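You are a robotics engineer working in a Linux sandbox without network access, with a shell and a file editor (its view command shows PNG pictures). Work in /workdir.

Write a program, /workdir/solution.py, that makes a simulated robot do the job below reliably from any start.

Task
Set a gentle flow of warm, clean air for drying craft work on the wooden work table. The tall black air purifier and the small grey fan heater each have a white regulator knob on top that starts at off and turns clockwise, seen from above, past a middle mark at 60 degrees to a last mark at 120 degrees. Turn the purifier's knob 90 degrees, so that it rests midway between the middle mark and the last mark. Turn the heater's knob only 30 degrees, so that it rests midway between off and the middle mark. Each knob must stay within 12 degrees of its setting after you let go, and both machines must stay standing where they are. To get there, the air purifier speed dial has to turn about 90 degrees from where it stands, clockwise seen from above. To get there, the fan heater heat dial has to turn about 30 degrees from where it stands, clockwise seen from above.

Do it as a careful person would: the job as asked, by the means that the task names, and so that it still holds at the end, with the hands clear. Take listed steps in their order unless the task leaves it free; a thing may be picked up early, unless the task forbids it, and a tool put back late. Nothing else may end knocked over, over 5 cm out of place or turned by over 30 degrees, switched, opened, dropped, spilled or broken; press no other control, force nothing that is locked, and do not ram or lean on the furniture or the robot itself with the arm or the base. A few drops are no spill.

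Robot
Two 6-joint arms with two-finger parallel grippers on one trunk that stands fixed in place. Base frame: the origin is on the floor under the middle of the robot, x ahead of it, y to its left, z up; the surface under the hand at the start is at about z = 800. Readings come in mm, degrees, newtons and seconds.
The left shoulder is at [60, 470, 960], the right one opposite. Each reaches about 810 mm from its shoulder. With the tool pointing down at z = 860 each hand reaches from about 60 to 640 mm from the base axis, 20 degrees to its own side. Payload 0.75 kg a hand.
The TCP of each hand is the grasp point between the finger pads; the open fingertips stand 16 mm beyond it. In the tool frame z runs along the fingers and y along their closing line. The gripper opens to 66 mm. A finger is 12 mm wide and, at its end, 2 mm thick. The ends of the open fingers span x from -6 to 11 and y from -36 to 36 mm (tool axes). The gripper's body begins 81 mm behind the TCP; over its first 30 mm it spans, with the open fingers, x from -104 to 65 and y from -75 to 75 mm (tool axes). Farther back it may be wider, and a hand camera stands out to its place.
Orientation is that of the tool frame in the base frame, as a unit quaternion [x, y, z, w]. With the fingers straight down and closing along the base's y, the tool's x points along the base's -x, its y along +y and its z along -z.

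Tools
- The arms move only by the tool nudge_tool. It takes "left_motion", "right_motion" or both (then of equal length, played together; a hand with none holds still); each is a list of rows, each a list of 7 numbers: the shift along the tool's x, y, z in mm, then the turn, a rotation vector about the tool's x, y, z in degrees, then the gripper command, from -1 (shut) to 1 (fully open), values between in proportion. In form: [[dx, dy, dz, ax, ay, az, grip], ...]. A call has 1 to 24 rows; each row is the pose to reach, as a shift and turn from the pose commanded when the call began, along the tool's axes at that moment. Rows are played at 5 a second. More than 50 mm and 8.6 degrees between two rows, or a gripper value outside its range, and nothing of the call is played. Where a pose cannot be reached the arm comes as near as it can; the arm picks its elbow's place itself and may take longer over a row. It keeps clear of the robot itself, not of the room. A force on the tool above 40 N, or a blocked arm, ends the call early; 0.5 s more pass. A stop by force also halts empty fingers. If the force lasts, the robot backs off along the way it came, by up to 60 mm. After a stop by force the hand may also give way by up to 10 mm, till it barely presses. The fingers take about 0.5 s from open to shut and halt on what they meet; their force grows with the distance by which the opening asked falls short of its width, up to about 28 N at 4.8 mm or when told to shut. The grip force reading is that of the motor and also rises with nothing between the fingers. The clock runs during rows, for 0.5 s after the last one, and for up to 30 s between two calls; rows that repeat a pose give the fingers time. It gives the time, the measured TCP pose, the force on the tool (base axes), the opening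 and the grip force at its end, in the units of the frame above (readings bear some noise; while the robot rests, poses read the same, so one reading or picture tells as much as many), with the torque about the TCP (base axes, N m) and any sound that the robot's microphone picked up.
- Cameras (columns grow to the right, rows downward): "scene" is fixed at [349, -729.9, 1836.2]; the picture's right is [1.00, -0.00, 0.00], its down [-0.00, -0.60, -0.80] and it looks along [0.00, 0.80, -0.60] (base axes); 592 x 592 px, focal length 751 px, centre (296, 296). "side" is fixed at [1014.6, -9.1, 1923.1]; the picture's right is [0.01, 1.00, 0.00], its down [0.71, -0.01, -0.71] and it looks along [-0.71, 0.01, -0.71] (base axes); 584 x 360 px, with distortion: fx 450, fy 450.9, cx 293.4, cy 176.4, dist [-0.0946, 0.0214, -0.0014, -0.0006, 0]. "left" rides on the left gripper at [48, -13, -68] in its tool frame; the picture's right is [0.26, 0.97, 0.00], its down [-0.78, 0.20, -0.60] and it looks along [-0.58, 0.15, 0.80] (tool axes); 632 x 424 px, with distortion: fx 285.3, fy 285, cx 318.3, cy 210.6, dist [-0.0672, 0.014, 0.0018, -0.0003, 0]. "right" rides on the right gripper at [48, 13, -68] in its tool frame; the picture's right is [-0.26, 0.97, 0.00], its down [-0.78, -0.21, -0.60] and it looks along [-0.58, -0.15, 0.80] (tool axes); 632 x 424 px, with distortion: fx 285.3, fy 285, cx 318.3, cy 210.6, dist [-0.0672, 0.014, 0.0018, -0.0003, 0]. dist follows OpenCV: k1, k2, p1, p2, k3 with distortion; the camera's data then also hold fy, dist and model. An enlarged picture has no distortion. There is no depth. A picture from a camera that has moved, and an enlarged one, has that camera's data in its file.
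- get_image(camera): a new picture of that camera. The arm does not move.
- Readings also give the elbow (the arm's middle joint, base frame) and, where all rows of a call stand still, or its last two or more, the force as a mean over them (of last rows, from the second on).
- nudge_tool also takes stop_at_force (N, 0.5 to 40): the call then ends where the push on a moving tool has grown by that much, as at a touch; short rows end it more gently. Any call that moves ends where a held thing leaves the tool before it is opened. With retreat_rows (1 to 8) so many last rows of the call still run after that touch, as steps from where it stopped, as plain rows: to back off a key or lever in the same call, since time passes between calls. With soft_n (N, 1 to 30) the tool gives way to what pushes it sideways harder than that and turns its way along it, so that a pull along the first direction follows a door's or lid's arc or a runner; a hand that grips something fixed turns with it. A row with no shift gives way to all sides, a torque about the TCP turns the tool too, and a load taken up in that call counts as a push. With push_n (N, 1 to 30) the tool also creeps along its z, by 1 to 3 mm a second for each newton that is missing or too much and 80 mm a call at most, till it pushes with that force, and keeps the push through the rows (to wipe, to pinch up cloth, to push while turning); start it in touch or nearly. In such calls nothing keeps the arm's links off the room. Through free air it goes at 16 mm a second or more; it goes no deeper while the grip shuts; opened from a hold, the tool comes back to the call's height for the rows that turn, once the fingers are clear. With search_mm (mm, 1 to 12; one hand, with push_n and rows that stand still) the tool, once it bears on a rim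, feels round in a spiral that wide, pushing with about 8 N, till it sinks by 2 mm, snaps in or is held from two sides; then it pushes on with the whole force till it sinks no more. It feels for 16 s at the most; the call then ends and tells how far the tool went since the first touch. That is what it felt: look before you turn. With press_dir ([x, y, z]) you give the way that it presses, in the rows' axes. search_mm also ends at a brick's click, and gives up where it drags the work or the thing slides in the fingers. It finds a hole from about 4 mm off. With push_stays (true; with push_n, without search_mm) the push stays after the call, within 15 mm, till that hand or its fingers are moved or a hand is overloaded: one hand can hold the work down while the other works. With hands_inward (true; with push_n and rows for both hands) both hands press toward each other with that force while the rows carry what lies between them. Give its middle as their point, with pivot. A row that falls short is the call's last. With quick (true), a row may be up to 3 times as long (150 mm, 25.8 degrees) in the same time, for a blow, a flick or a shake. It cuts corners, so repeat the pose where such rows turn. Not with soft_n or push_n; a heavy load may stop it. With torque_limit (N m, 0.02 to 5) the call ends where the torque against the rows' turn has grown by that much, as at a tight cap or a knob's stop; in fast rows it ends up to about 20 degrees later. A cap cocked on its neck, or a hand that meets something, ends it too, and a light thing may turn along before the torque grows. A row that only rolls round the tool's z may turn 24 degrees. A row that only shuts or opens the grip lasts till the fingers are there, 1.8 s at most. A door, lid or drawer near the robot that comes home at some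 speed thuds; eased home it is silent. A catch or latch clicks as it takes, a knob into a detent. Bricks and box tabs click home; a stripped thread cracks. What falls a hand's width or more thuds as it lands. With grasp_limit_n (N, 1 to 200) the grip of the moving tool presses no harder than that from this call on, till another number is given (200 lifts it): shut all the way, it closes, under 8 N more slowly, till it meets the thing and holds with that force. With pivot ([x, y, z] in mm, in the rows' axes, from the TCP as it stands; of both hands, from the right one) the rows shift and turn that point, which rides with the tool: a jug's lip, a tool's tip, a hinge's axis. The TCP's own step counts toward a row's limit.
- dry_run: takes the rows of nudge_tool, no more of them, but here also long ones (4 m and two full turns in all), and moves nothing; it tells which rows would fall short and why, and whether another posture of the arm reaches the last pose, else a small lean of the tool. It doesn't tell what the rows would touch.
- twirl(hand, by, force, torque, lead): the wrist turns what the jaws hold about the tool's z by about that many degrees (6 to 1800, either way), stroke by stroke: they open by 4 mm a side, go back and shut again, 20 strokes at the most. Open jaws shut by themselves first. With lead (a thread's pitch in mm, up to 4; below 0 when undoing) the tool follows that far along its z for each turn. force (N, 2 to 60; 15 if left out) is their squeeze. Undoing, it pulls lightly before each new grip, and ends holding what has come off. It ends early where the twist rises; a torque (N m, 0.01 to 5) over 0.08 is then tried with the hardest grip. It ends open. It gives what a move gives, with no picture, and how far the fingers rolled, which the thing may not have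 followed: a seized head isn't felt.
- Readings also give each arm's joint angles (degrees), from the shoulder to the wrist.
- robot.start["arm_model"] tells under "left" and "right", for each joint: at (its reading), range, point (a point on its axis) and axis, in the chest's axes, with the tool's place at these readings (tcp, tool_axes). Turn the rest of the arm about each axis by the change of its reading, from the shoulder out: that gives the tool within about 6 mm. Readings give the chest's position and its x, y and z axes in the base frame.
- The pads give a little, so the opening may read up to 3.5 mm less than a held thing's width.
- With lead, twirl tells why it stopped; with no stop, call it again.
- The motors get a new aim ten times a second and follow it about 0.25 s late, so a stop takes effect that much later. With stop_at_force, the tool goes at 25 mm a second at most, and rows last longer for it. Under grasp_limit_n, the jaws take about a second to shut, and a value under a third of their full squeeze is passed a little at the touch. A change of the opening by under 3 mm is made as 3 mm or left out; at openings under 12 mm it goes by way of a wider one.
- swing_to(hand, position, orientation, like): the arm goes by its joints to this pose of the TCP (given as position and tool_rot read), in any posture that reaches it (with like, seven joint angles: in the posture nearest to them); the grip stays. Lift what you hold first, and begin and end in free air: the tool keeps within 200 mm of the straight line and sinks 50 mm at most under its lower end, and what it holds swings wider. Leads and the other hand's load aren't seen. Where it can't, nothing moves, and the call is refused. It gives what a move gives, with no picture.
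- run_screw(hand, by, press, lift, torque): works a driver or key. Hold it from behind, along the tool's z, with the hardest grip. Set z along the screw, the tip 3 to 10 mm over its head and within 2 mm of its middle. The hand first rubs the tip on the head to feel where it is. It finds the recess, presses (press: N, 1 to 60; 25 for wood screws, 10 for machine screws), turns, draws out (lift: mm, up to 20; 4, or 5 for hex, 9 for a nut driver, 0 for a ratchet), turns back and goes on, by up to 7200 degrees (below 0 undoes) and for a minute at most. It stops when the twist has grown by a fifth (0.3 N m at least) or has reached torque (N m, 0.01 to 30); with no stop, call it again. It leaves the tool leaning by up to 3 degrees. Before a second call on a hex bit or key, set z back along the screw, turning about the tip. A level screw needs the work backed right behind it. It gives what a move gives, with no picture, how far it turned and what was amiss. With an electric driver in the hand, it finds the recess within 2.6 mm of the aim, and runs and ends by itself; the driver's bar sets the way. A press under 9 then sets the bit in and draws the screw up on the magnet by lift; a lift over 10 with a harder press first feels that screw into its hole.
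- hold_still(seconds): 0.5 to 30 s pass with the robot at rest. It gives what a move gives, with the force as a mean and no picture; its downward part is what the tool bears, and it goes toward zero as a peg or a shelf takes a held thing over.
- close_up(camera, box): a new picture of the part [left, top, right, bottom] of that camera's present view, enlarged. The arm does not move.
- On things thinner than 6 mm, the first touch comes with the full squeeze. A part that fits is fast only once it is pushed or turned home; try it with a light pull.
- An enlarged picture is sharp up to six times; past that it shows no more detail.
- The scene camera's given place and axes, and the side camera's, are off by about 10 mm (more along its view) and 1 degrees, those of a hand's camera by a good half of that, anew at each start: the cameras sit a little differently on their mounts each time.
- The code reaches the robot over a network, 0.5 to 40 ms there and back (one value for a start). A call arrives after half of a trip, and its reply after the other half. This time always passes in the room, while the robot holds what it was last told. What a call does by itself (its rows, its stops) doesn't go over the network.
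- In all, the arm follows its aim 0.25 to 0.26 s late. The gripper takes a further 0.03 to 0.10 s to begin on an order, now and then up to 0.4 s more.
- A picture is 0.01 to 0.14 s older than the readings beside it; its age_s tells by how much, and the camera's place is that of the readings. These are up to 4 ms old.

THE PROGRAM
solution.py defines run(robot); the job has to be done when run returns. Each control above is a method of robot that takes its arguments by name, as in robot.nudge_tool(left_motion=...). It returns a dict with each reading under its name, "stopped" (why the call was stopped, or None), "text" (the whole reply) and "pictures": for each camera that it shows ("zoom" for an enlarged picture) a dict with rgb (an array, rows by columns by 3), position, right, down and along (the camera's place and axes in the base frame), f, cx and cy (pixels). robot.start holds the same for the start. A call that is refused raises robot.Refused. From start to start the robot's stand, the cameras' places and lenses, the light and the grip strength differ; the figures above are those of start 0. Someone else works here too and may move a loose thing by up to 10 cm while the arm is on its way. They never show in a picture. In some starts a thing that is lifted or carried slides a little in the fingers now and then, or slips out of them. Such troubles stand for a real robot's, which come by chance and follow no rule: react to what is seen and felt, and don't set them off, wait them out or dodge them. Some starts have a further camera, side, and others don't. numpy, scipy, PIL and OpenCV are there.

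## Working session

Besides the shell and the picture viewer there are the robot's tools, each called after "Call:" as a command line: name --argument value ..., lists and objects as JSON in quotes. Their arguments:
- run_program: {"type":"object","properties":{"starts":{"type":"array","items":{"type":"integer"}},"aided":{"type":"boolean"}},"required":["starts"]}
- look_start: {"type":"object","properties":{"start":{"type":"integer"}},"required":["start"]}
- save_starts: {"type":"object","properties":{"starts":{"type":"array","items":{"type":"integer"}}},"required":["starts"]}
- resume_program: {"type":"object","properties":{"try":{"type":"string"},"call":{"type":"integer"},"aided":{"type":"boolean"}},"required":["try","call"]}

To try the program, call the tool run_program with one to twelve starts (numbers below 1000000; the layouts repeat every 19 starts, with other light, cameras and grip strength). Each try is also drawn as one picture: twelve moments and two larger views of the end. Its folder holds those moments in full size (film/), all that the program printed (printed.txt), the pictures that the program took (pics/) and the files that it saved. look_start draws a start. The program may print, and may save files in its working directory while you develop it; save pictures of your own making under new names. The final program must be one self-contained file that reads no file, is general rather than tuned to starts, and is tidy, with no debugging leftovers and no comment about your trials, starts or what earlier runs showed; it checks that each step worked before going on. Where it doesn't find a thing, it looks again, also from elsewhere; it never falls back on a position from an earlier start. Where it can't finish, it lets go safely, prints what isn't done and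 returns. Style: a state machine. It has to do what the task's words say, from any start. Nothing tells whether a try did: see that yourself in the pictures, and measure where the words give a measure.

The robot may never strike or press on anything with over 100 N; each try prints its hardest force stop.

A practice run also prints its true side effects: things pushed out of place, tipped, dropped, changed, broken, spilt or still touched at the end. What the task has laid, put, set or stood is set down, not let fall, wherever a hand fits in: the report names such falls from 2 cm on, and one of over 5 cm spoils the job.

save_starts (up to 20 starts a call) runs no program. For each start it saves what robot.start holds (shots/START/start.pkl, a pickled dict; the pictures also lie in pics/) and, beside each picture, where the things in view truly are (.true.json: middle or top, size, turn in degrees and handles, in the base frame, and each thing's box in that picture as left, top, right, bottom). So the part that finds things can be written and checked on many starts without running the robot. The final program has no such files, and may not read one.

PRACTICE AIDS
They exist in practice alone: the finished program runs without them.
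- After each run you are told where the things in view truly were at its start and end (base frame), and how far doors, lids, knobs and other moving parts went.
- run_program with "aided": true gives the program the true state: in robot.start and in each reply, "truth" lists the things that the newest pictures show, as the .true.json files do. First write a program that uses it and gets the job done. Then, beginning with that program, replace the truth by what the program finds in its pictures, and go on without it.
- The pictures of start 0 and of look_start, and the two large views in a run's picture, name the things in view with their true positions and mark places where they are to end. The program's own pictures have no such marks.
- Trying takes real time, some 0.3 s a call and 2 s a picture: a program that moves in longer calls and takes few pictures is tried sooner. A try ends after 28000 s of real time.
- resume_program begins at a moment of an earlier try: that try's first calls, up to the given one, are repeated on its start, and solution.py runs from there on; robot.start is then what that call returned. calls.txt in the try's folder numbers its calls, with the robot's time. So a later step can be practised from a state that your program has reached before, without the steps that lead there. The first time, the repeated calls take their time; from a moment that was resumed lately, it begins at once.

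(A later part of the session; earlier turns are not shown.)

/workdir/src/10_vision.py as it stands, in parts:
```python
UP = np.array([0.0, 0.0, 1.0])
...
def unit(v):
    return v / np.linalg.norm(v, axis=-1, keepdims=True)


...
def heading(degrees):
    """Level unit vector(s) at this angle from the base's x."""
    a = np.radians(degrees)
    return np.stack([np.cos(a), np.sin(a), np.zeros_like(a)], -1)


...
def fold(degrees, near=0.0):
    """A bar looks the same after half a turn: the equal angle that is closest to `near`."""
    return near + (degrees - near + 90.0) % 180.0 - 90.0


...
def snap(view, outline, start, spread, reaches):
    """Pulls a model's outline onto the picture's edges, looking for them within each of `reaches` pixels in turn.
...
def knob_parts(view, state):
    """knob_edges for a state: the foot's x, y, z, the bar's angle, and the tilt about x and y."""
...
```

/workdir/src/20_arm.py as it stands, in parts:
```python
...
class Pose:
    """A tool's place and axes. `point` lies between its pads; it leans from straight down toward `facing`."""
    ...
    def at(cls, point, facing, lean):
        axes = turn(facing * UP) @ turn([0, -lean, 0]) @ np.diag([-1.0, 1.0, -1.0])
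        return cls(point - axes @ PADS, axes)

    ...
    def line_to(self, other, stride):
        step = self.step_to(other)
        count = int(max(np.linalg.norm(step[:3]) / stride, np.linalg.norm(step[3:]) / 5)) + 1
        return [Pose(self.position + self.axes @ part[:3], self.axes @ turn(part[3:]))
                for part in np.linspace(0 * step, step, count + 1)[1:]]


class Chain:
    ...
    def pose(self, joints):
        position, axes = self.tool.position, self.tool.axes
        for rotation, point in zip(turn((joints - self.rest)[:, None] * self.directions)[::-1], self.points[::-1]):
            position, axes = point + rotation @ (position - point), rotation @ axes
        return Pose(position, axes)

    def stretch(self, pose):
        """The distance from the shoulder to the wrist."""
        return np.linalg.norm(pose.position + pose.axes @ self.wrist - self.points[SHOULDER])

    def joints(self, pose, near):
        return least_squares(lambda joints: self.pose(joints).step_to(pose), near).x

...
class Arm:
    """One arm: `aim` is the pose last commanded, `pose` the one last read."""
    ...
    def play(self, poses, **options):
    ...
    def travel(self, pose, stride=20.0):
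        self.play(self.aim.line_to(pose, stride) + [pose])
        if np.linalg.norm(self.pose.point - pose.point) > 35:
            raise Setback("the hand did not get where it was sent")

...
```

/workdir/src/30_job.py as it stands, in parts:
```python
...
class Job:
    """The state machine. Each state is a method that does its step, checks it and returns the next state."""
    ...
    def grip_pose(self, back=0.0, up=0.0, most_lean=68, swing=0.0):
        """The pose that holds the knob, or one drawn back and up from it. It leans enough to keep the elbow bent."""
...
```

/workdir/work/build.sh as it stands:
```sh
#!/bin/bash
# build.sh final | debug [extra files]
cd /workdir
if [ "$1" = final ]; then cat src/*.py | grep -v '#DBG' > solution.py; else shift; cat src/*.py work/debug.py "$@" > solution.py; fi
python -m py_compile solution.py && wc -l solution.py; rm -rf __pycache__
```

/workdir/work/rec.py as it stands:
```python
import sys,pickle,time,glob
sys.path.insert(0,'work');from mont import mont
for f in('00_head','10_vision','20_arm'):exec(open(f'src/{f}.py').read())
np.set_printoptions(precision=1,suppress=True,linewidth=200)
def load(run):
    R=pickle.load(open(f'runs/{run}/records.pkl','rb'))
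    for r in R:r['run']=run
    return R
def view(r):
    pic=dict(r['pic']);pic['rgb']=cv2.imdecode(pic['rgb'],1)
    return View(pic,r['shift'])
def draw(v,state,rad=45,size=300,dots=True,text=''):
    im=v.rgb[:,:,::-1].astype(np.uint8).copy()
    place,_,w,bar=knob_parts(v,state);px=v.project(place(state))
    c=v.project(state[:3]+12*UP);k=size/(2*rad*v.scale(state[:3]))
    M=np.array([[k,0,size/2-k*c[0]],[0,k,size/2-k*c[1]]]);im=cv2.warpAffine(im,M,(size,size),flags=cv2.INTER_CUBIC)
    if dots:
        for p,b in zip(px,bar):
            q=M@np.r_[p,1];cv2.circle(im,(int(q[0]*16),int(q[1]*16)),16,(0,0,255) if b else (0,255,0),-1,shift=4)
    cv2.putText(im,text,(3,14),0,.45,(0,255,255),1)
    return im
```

View /workdir/work/a.png

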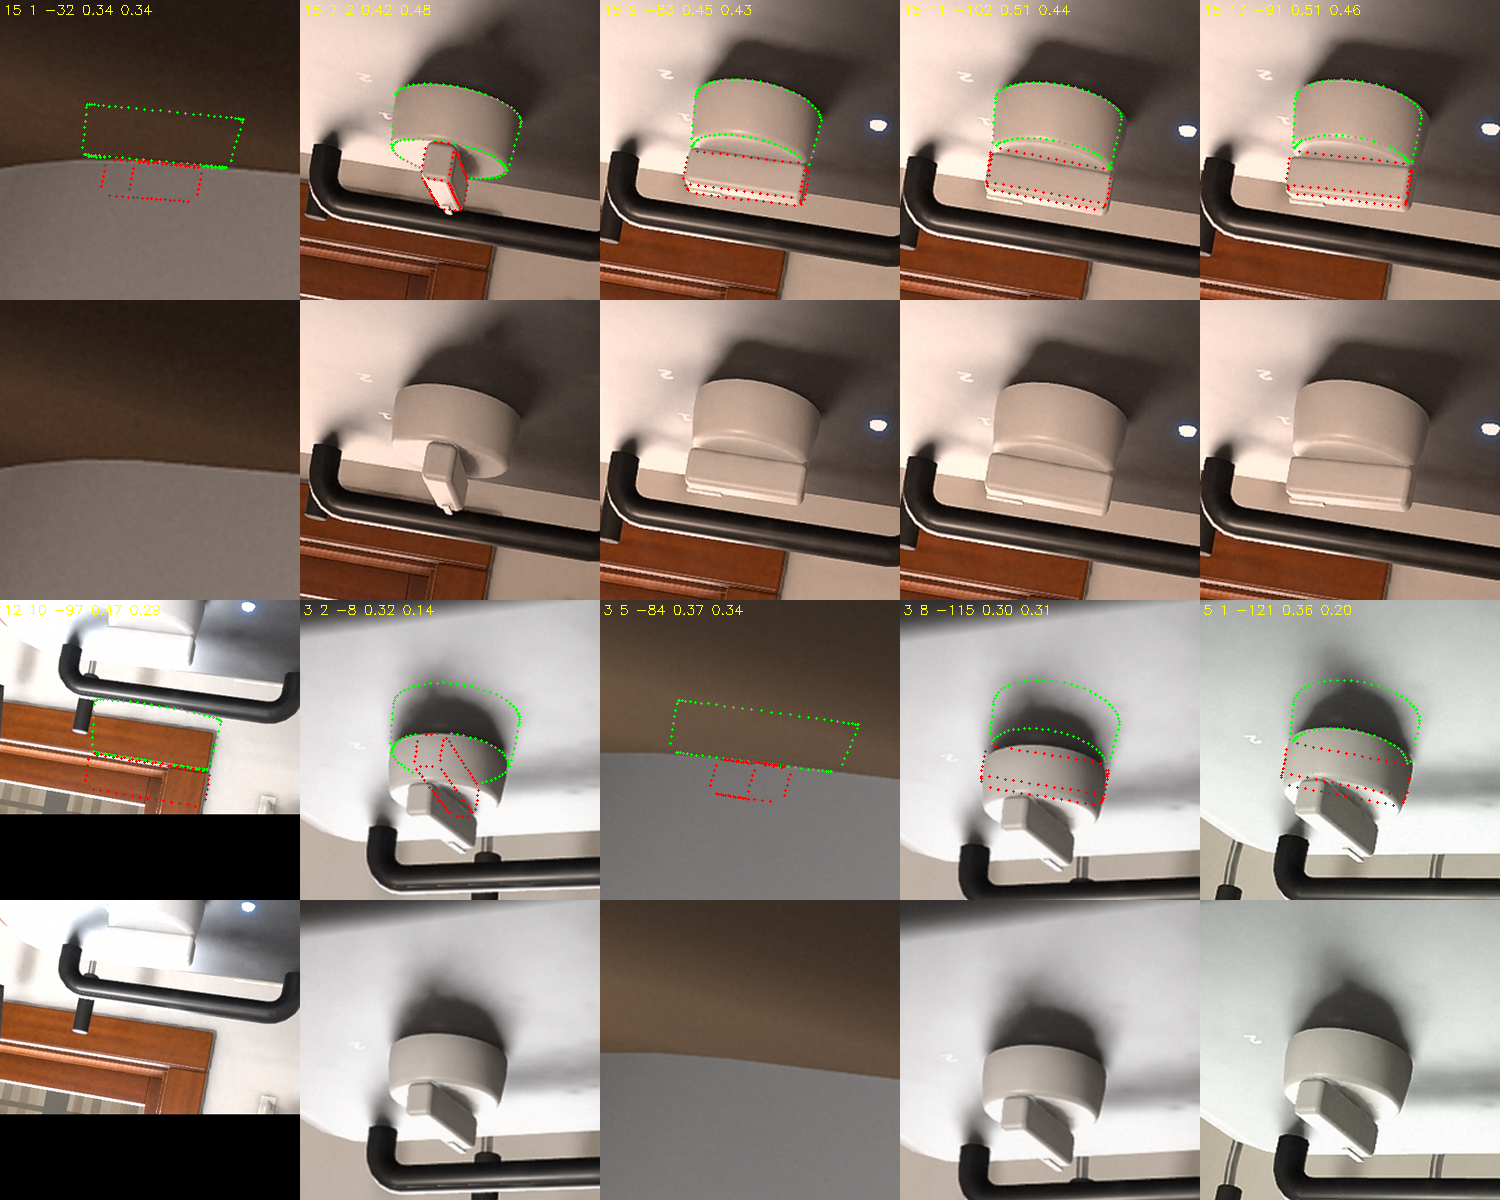

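```bash
cd /workdir && cat > work/short.py <<'E'


def run(robot):
    arm = Arm(robot, "right")
    arm.travel(arm.ready, 30)
    for target in (Pose.at(np.array([800., -600, 1350]), -10, 55), arm.ready):
        try:
            arm.play(arm.aim.line_to(target, 30) + [target])
        except Setback as e:
            print("setback", e)
        print(arm.aim.point, arm.pose.point)
        print({k: v for k, v in arm.reply.items() if k not in ("pictures", "truth")})
E
work/build.sh debug work/short.py
```

```text
834 solution.py
```

Call:
run_program --starts '[15]' --aided true

```text
start 15: the program ran to its end; ended at 7 s after 3 calls; force stops 0; side effects: none; picture: runs/015_start15/film.png
truly, at the start (base frame, mm): air purifier speed dial middle [650.0, 200.0, 1204.0], turned to 0.0 degrees (shut 0.0, open 120.0); fan heater heat dial middle [620.0, -165.0, 1034.0], turned to 0.0 degrees (shut 0.0, open 120.0)
truly, at the end (base frame, mm): air purifier speed dial middle [650.0, 200.0, 1204.0], turned to 0.0 degrees (shut 0.0, open 120.0); fan heater heat dial middle [620.0, -165.0, 1034.0], turned to 0.0 degrees (shut 0.0, open 120.0)
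truly, parts that move: air purifier speed dial turns from 0 (shut) to 120 (open) degrees: 0 at the start, 0 to 0 on the way, 0 at the end; fan heater heat dial turns from 0 (shut) to 120 (open) degrees: 0 at the start, 0 to 0 on the way, 0 at the end
 3.7], 'right_wrist_torque': [0.01, 0.44, -0.02], 'right_grip_width': 65.9, 'right_grip_force': 0.1, 'right_joint angles': [-8.4, 20.8, 0.0, 14.1, 2.4, 103.9, -3.0], 'right_elbow': [220.0, -494.2, 1219.0], 'right hand out of reach, approached as far as the arm can': 'row 9 (row 9: the arm is stretched; short by 25.0 mm and 1.0 degrees)', "right joints allow a turn about the tool's z of": [170.0, -170.0], 'chest position': [0.0, 0.0, 960.1], 'chest axes': [[1.0, 0.0, 0.0], [0.0, 1.0, 0.0], [0.0, 0.0, 1.0]]}
[ 298.1 -469.6 1269.2] [ 212.  -481.4 1331.4]
{'stopped': None, 'text': "t: 7.5\nleft_position: [300.3, 469.4, 1157.8]\nleft_tool_rot: [0.0, 1.0, 0.0, -0.003]\nleft_ft_force: [-1.3, 0.6, -0.3]\nleft_wrist_torque: [-0.09, 0.03, 0.0]\nleft_grip_width: 65.9\nleft_grip_force: 0.1\nleft_joint angles: [0.2, -19.3, 0.0, 90.8, 0.0, 108.9, 0.1]\nleft_elbow: [17.1, 470.0, 1263.0]\nright_position: [210.2, -481.6, 1340.6]\nright_tool_rot: [-0.013, 0.972, 0.009, 0.232]\nright_ft_force: [5.4, 1.5, 13.6]\nright_wrist_torque: [-0.04, -0.37, -0.19]\nright_grip_width: 65.9\nright_grip_force: 0.1\nright_joint angles: [-14.9, -26.5, 0.0, 55.0, 9.7, 125.4, -8.9]\nright_elbow: [-18.0, -448.9, 1255.0]\nright hand out of reach, approached as far as the arm can: row 12 (row 12: joint 5 at its end (1 is at the shoulder); short by 29.0 mm and 2.0 degrees)\nright joints allow a turn about the tool's z of: [180.0, -160.0]\nchest position: [0.0, 0.0, 960.1]\nchest axes: [[1.0, 0.0, 0.0], [0.0, 1.0, 0.0], [0.0, 0.0, 1.0]]", 't': 7.5, 'left_position': [300.3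, 469.4, 1157.8], 'left_tool_rot': [0.0, 1.0, 0.0, -0.003], 'left_ft_force': [-1.3, 0.6, -0.3], 'left_wrist_torque': [-0.09, 0.03, 0.0], 'left_grip_width': 65.9, 'left_grip_force': 0.1, 'left_joint angles': [0.2, -19.3, 0.0, 90.8, 0.0, 108.9, 0.1], 'left_elbow': [17.1, 470.0, 1263.0], 'right_position': [210.2, -481.6, 1340.6], 'right_tool_rot': [-0.013, 0.972, 0.009, 0.232], 'right_ft_force': [5.4, 1.5, 13.6], 'right_wrist_torque': [-0.04, -0.37, -0.19], 'right_grip_width': 65.9, 'right_grip_force': 0.1, 'right_joint angles': [-14.9, -26.5, 0.0, 55.0, 9.7, 125.4, -8.9], 'right_elbow': [-18.0, -448.9, 1255.0], 'right hand out of reach, approached as far as the arm can': 'row 12 (row 12: joint 5 at its end (1 is at the shoulder); short by 29.0 mm and 2.0 degrees)', "right joints allow a turn about the tool's z of": [180.0, -160.0], 'chest position': [0.0, 0.0, 960.1], 'chest axes': [[1.0, 0.0, 0.0], [0.0, 1.0, 0.0], [0.0, 0.0, 1.0]]}
```

```bash
cd /workdir && cat > work/t16.py <<'E'
import sys
sys.path.insert(0,'work');import data
for f in('00_head','10_vision','20_arm','30_job'):exec(open(f'src/{f}.py').read())
np.set_printoptions(precision=0,suppress=True,linewidth=200)
class R:pass
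r=R();r.start=data.load(1);job=Job(r)
def span(arm,poses,j):
    J=[];S=[];last=poses[0]
    for p in poses[1:]:
        for q in last.line_to(p,40):
            j=arm.chain.joints(q,j);J.append(j);S.append(arm.chain.stretch(q))
        last=p
    J=np.array(J);return J.min(0),J.max(0),max(S)
for side in('left',):
    arm=job.arms[side];print('home-ready',*span(arm,[arm.home,arm.ready],arm.joints))
    for inward in(35,10,60):
        f=-inward*np.sign(arm.shoulder[1]);print('survey',inward,*span(arm,[arm.ready,Pose.at(arm.shoulder+270*heading(f)+360*UP,f,35)],arm.joints))
for m,side,pts in((0,'left',[(350,200,1193),(420,230,1205),(450,200,1193),(500,200,1193),(650,200,1193),(670,185,1205)]),(1,'right',[(320,-165,1023),(420,-265,1023),(420,-165,1023),(620,-165,1023),(720,-165,1023),(620,-65,1023)])):
    job.machine=job.machines[m];job.arm=arm=job.arms[side]
    for p in pts:
        job.machine.foot=np.array(p,float)
        for sw in(0,12,-12):
            print(p,sw,*span(arm,[arm.ready,job.grip_pose(155,90,55,sw),job.grip_pose(120,72,55,sw),job.grip_pose(32,22),job.grip_pose()],arm.joints),round(job.grip_pose().lean))
E
python work/t16.py
```

```text
home-ready [ -0. -28.  77.  -0. 102.  -0.] [ -0. -21.  89.   0. 108.  -0.] 509.62763984499117
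survey 35 [  5. -28.  59.  -1. 102.  -0.] [ 35. -19.  75.   0. 105.   1.] 553.8862511606512
survey 10 [  4. -25.  59.  -0. 102.  -0.] [ 10. -19.  71.   0. 105.   0.] 553.8862511606512
survey 60 [  4. -30.  59.  -2. 102.  -0.] [ 60. -19.  76.   1. 105.   3.] 553.8862511606512
(350, 200, 1193) 0 [  4. -29.  66.  -0.  85.  -1.] [ 43.  -7.  76.   0. 107.   1.] 537.6768835283349 30
(350, 200, 1193) 12 [  9. -29.  64. -16.  85.  -0.] [ 63.  -7.  76.   0. 110.  23.] 541.8010048264975 30
(350, 200, 1193) -12 [  2. -28.  64.   0.  85. -23.] [ 43.  -7.  76.  16. 110.  -0.] 541.8008722867884 30
(420, 230, 1205) 0 [  5. -28.  59.  -1.  85.  -0.] [ 34.  -0.  75.   0. 106.   2.] 554.1626725857019 32
(420, 230, 1205) 12 [ 12. -28.  58. -16.  85.  -0.] [ 52.  -0.  75.   0. 107.  21.] 555.9446510435987 32
(420, 230, 1205) -12 [  2. -28.  58.   0.  85. -21.] [ 34.  -0.  75.  16. 107.  -0.] 555.9445099936027 32
(450, 200, 1193) 0 [  6. -28.  64.  -2.  76.  -0.] [ 35.   3.  76.   0. 101.   3.] 543.7414719829438 37
(450, 200, 1193) 12 [ 11. -28.  63. -17.  76.  -0.] [ 51.   3.  76.   0. 101.  21.] 544.4278041939938 37
(450, 200, 1193) -12 [  2. -28.  63.   0.  76. -21.] [ 35.   3.  76.  17. 101.  -0.] 544.427646282228 37
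(500, 200, 1193) 0 [  7. -27.  64.  -2.  65.  -0.] [32.  6. 76.  0. 99.  4.] 542.7089073111391 45
(500, 200, 1193) 12 [ 12. -28.  64. -20.  65.  -0.] [48.  6. 76.  0. 99. 22.] 542.7089073111391 45
(500, 200, 1193) -12 [  2. -27.  64.   0.  65. -22.] [ 32.   6.  76.  20. 100.  -0.] 542.7089073111391 45
(650, 200, 1193) 0 [  7. -26.  44.  -3.  48.  -0.] [25. 26. 76.  0. 97.  6.] 581.0146076245946 62
(650, 200, 1193) 12 [  9. -26.  44. -20.  48.  -0.] [36. 26. 76.  0. 97. 20.] 581.0146076245946 62
(650, 200, 1193) -12 [  3. -26.  44.   0.  48. -20.] [25. 26. 76. 20. 97. -0.] 581.0146076245946 62
(670, 185, 1205) 0 [  7. -25.  34.  -3.  45.  -0.] [25. 31. 75.  0. 97.  6.] 593.7339719520644 67
(670, 185, 1205) 12 [  9. -25.  26. -19.  45.  -0.] [36. 31. 75.  0. 98. 19.] 600.8653325974802 67
(670, 185, 1205) -12 [  4. -25.  26.   0.  45. -17.] [25. 31. 75. 19. 98.  0.] 600.8651294867412 67
(320, -165, 1023) 0 [  5. -41.  82.  -1.  51.  -0.] [ 50. -11. 114.   0.  99.   2.] 493.77407946766255 30
(320, -165, 1023) 12 [  2. -38.  81.   0.  51. -31.] [ 50. -11. 114.  16. 100.  -0.] 497.85093156947323 30
(320, -165, 1023) -12 [  8. -40.  83. -16.  51.  -0.] [ 69. -11. 114.   0.  99.  31.] 489.3604032165809 30
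(420, -265, 1023) 0 [  6. -37.  84.  -1.  51.  -0.] [ 30.  -8. 113.   0.  97.   1.] 486.28481699627963 30
(420, -265, 1023) 12 [  1. -35.  82.   0.  51. -30.] [ 30.  -8. 112.  15.  98.  -0.] 494.44062392887747 30
(420, -265, 1023) -12 [  9. -36.  85. -15.  51.  -0.] [ 48.  -8. 112.   0.  97.  30.] 485.9197154235536 30
(420, -165, 1023) 0 [  6. -32.  82.  -2.  53.  -0.] [ 40.   2. 106.   0.  98.   4.] 494.5785013411723 30
(420, -165, 1023) 12 [  4. -31.  81.   0.  53. -27.] [ 40.   2. 104.  13.  99.  -0.] 497.74887866446613 30
(420, -165, 1023) -12 [ 11. -32.  83. -13.  53.  -0.] [ 54.   2. 104.   0.  98.  26.] 490.0284657893404 30
(620, -165, 1023) 0 [  7. -28.  64.  -4.  43.  -0.] [29. 28. 93.  0. 95.  7.] 541.5928093217136 45
(620, -165, 1023) 12 [  5. -28.  64.   0.  43. -30.] [29. 28. 93. 21. 95.  1.] 541.5928093217136 45
(620, -165, 1023) -12 [ 10. -28.  64. -21.  43.  -0.] [39. 28. 93.  0. 95. 30.] 541.5928093217136 45
(720, -165, 1023) 0 [  7. -27.  43.  -4.  32.  -0.] [25. 44. 89.  0. 94.  8.] 583.1909646069654 58
(720, -165, 1023) 12 [  4. -27.  43.   0.  32. -34.] [25. 44. 88. 27. 94.  1.] 583.1909646069654 58
(720, -165, 1023) -12 [  8. -27.  43. -27.  32.  -0.] [34. 44. 88.  0. 95. 33.] 583.1909646069654 58
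(620, -65, 1023) 0 [  9. -28.  55.  -6.  33.  -0.] [36. 36. 94.  0. 95. 11.] 561.3414342555493 54
(620, -65, 1023) 12 [  6. -28.  55.  -0.  33. -36.] [36. 36. 94. 29. 95.  3.] 561.3414342555493 54
(620, -65, 1023) -12 [ 10. -29.  55. -29.  33.  -0.] [46. 36. 93.  0. 95. 36.] 561.3414342555493 54
```

```bash
cd /workdir && cat > work/t17.py <<'E'
exec(open('work/rec.py').read())
runs=sorted(d[5:-12] for d in glob.glob('runs/01[234]_*/records.pkl'))
E={}
for run in runs:
    first={}
    for r in load(run):
        if r['camera'] not in('left','right') or r['args'][1] not in(45,15) or r['base']<.35:continue
        name='air purifier' if r['state'][2]>1100 else 'fan heater'
        t=r['truth'].get(name)
        if not t or np.linalg.norm(r['state'][:3]-t['pivot'])>35:continue
        if t['now']<2:first[name]=r;E.setdefault(('off',name),[]).append([fold(-r['state'][3])]);continue
        f=first[name];v=view(r);row=[]
        ang0=f['state'][3]
        row.append(fold(ang0-r['state'][3]-t['now']))
        for ps,ts in((200,.1),(200,.3),(.3,4),(.3,.1)):
            st=np.r_[r['state'][:4],f['state'][4:]]
            if ps<1:
                sight=unit(st[:3]-v.eye);st[:3]+=sight*((f['state'][:3]-st[:3])@sight)
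            s,m=snap(v,lambda s:knob_parts(v,s)[:3],st,np.array([ps,ps,ps,100,ts,ts],float),(8,6,4,4,3,2,2))
            row.append(fold(ang0-s[3]-t['now']))
        E.setdefault(('end',name),[]).append(row);print(run,name,t['now'],np.array(row))
for k,e in E.items():e=np.array(e);print(k,len(e),e.mean(0),e.std(0),np.abs(e).max(0))
E
python work/t17.py
```

```text
012_start2 air purifier 89.7 [-1.2 -1.1 -1.1 -0.7 -0.5]
012_start2 fan heater 30.4 [-2.7 -2.3 -2.3 -3.5 -3. ]
012_start26 air purifier 87.8 [-2.9 -2.7 -2.6 -2.6 -1.9]
012_start26 fan heater 28.5 [-1.2  0.6  0.4 -1.1  0.6]
012_start27 air purifier 92.5 [-2.3 -2.7 -2.7 -2.1 -2.3]
012_start27 fan heater 30.2 [-2.2 -3.1 -3.1 -2.4 -3.2]
013_start10 air purifier 88.6 [-3.6 -3.9 -4.  -3.7 -3.8]
013_start10 fan heater 28.1 [-1.   0.2  0.3 -0.9  0.2]
013_start1001 air purifier 86.2 [-3.1 -2.9 -2.9 -2.6 -2.5]
013_start1001 air purifier 91.8 [ 2.6  4.7  5.5  0.5 -2. ]
013_start1001 fan heater 29.3 [-1.6 -0.8 -0.8 -1.7 -1.1]
013_start1011 air purifier 90.4 [-2.9 -3.7 -3.7 -2.4 -3. ]
013_start1011 fan heater 30.0 [-0.1 -0.6 -0.6 -1.3 -1. ]
013_start1016 air purifier 91.5 [-0.  -1.8 -1.8 -0.1 -1.6]
013_start1016 fan heater 31.4 [-3.4 -2.7 -2.8 -3.5 -2.4]
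013_start13 air purifier 88.1 [ 0.3 -1.8 -1.6 -0.1 -2.2]
013_start13 fan heater 29.6 [-1.9 -0.2 -0.3 -2.1 -0.6]
013_start22 air purifier 89.3 [-2.  -2.1 -2.1 -0.6 -0.2]
013_start22 fan heater 28.2 [-1.6 -0.8 -0.9 -1.7 -1.2]
013_start4 air purifier 89.7 [-3.6 -4.6 -4.6 -3.5 -3.6]
013_start4 fan heater 29.7 [-0.7 -0.6 -0.8 -0.7 -0.6]
013_start9 air purifier 91.5 [-2.4 -2.8 -2.8 -2.1 -1.9]
013_start9 fan heater 30.4 [-0.9 -1.2 -1.4 -1.3 -2. ]
014_start11 air purifier 27.1 [1.3 1.  1.  1.1 0.8]
014_start11 air purifier 27.1 [1.  0.6 0.6 0.5 0.6]
014_start11 air purifier 88.8 [-2.7 -2.6 -2.8 -2.3 -2. ]
014_start11 fan heater 32.8 [ 1.7 -1.  -0.9  2.6 -0.6]
014_start12 air purifier 19.8 [0.8 0.8 0.8 0.4 0.4]
014_start12 air purifier 90.3 [-1.4 -2.5 -2.5 -1.6 -2.3]
014_start12 fan heater 18.8 [-1.9 -2.7 -2.7 -2.7 -3.2]
014_start12 fan heater 31.6 [-4.4 -3.  -3.  -4.2 -3.2]
014_start15 air purifier 89.9 [-5.3 -6.3 -6.3 -4.8 -4. ]
014_start15 air purifier 94.3 [ 9.6  8.9  9.2 12.9  9.5]
014_start15 air purifier 80.6 [12.1 16.3 16.1 11.6  2.8]
014_start20 air purifier 89.6 [-1.2 -6.1 -6.1  7.4 -3.7]
014_start20 fan heater 29.0 [-0.7  0.9  0.6 -2.6 -0.3]
014_start23 air purifier 19.8 [-1.5 -1.  -1.  -1.8 -1.3]
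014_start23 air purifier 87.4 [ 7.5 15.3 15.7 -3.4 -6.8]
014_start23 fan heater 20.3 [-2.3 -1.5 -1.5 -2.3 -1.6]
014_start23 fan heater 29.7 [-3.4 -2.7 -2.8 -3.1 -2.7]
014_start29 air purifier 88.7 [ 6.2 15.5 15.4 12.2 11.6]
014_start29 fan heater 25.4 [-0.   0.8  0.6 -0.3  0.8]
014_start3 air purifier 88.3 [-1.8 -2.9 -3.  -1.6 -2.6]
014_start3 fan heater 28.2 [-1.8 -0.8 -0.8 -1.3 -0.5]
014_start5 air purifier 91.5 [-1.7 -2.2 -2.2 -1.6 -1.7]
014_start5 fan heater 29.2 [-1.8 -1.5 -1.5 -0.6 -0.5]
014_start6 air purifier 90.2 [ 9.9  0.1  0.2 30.  27.1]
014_start6 air purifier 90.2 [11.1 -0.9 -0.6 27.3 18.1]
014_start6 fan heater 29.3 [-1.3 -1.9 -1.9 -0.3 -1.2]
014_start8 air purifier 110.7 [ 3.  -3.3 -3.2  3.3 -2.9]
014_start8 air purifier 87.8 [ 0.1 -1.6 -1.7 -0.1 -1.2]
014_start8 fan heater 47.6 [-1.5 -2.9 -2.8 -1.7 -1.7]
014_start8 fan heater 28.0 [-0.8 -1.2 -1.3 -0.1 -0.3]
('off', 'air purifier') 30 [-0.] [1.6] [3.1]
('end', 'air purifier') 30 [0.9 0.1 0.2 2.3 0.6] [4.7 5.9 6.  8.4 7. ] [12.1 16.3 16.1 30.  27.1]
('off', 'fan heater') 32 [-0.5] [1.8] [7.1]
('end', 'fan heater') 23 [-1.5 -1.3 -1.3 -1.6 -1.3] [1.2 1.2 1.2 1.4 1.2] [4.4 3.1 3.1 4.2 3.2]
```

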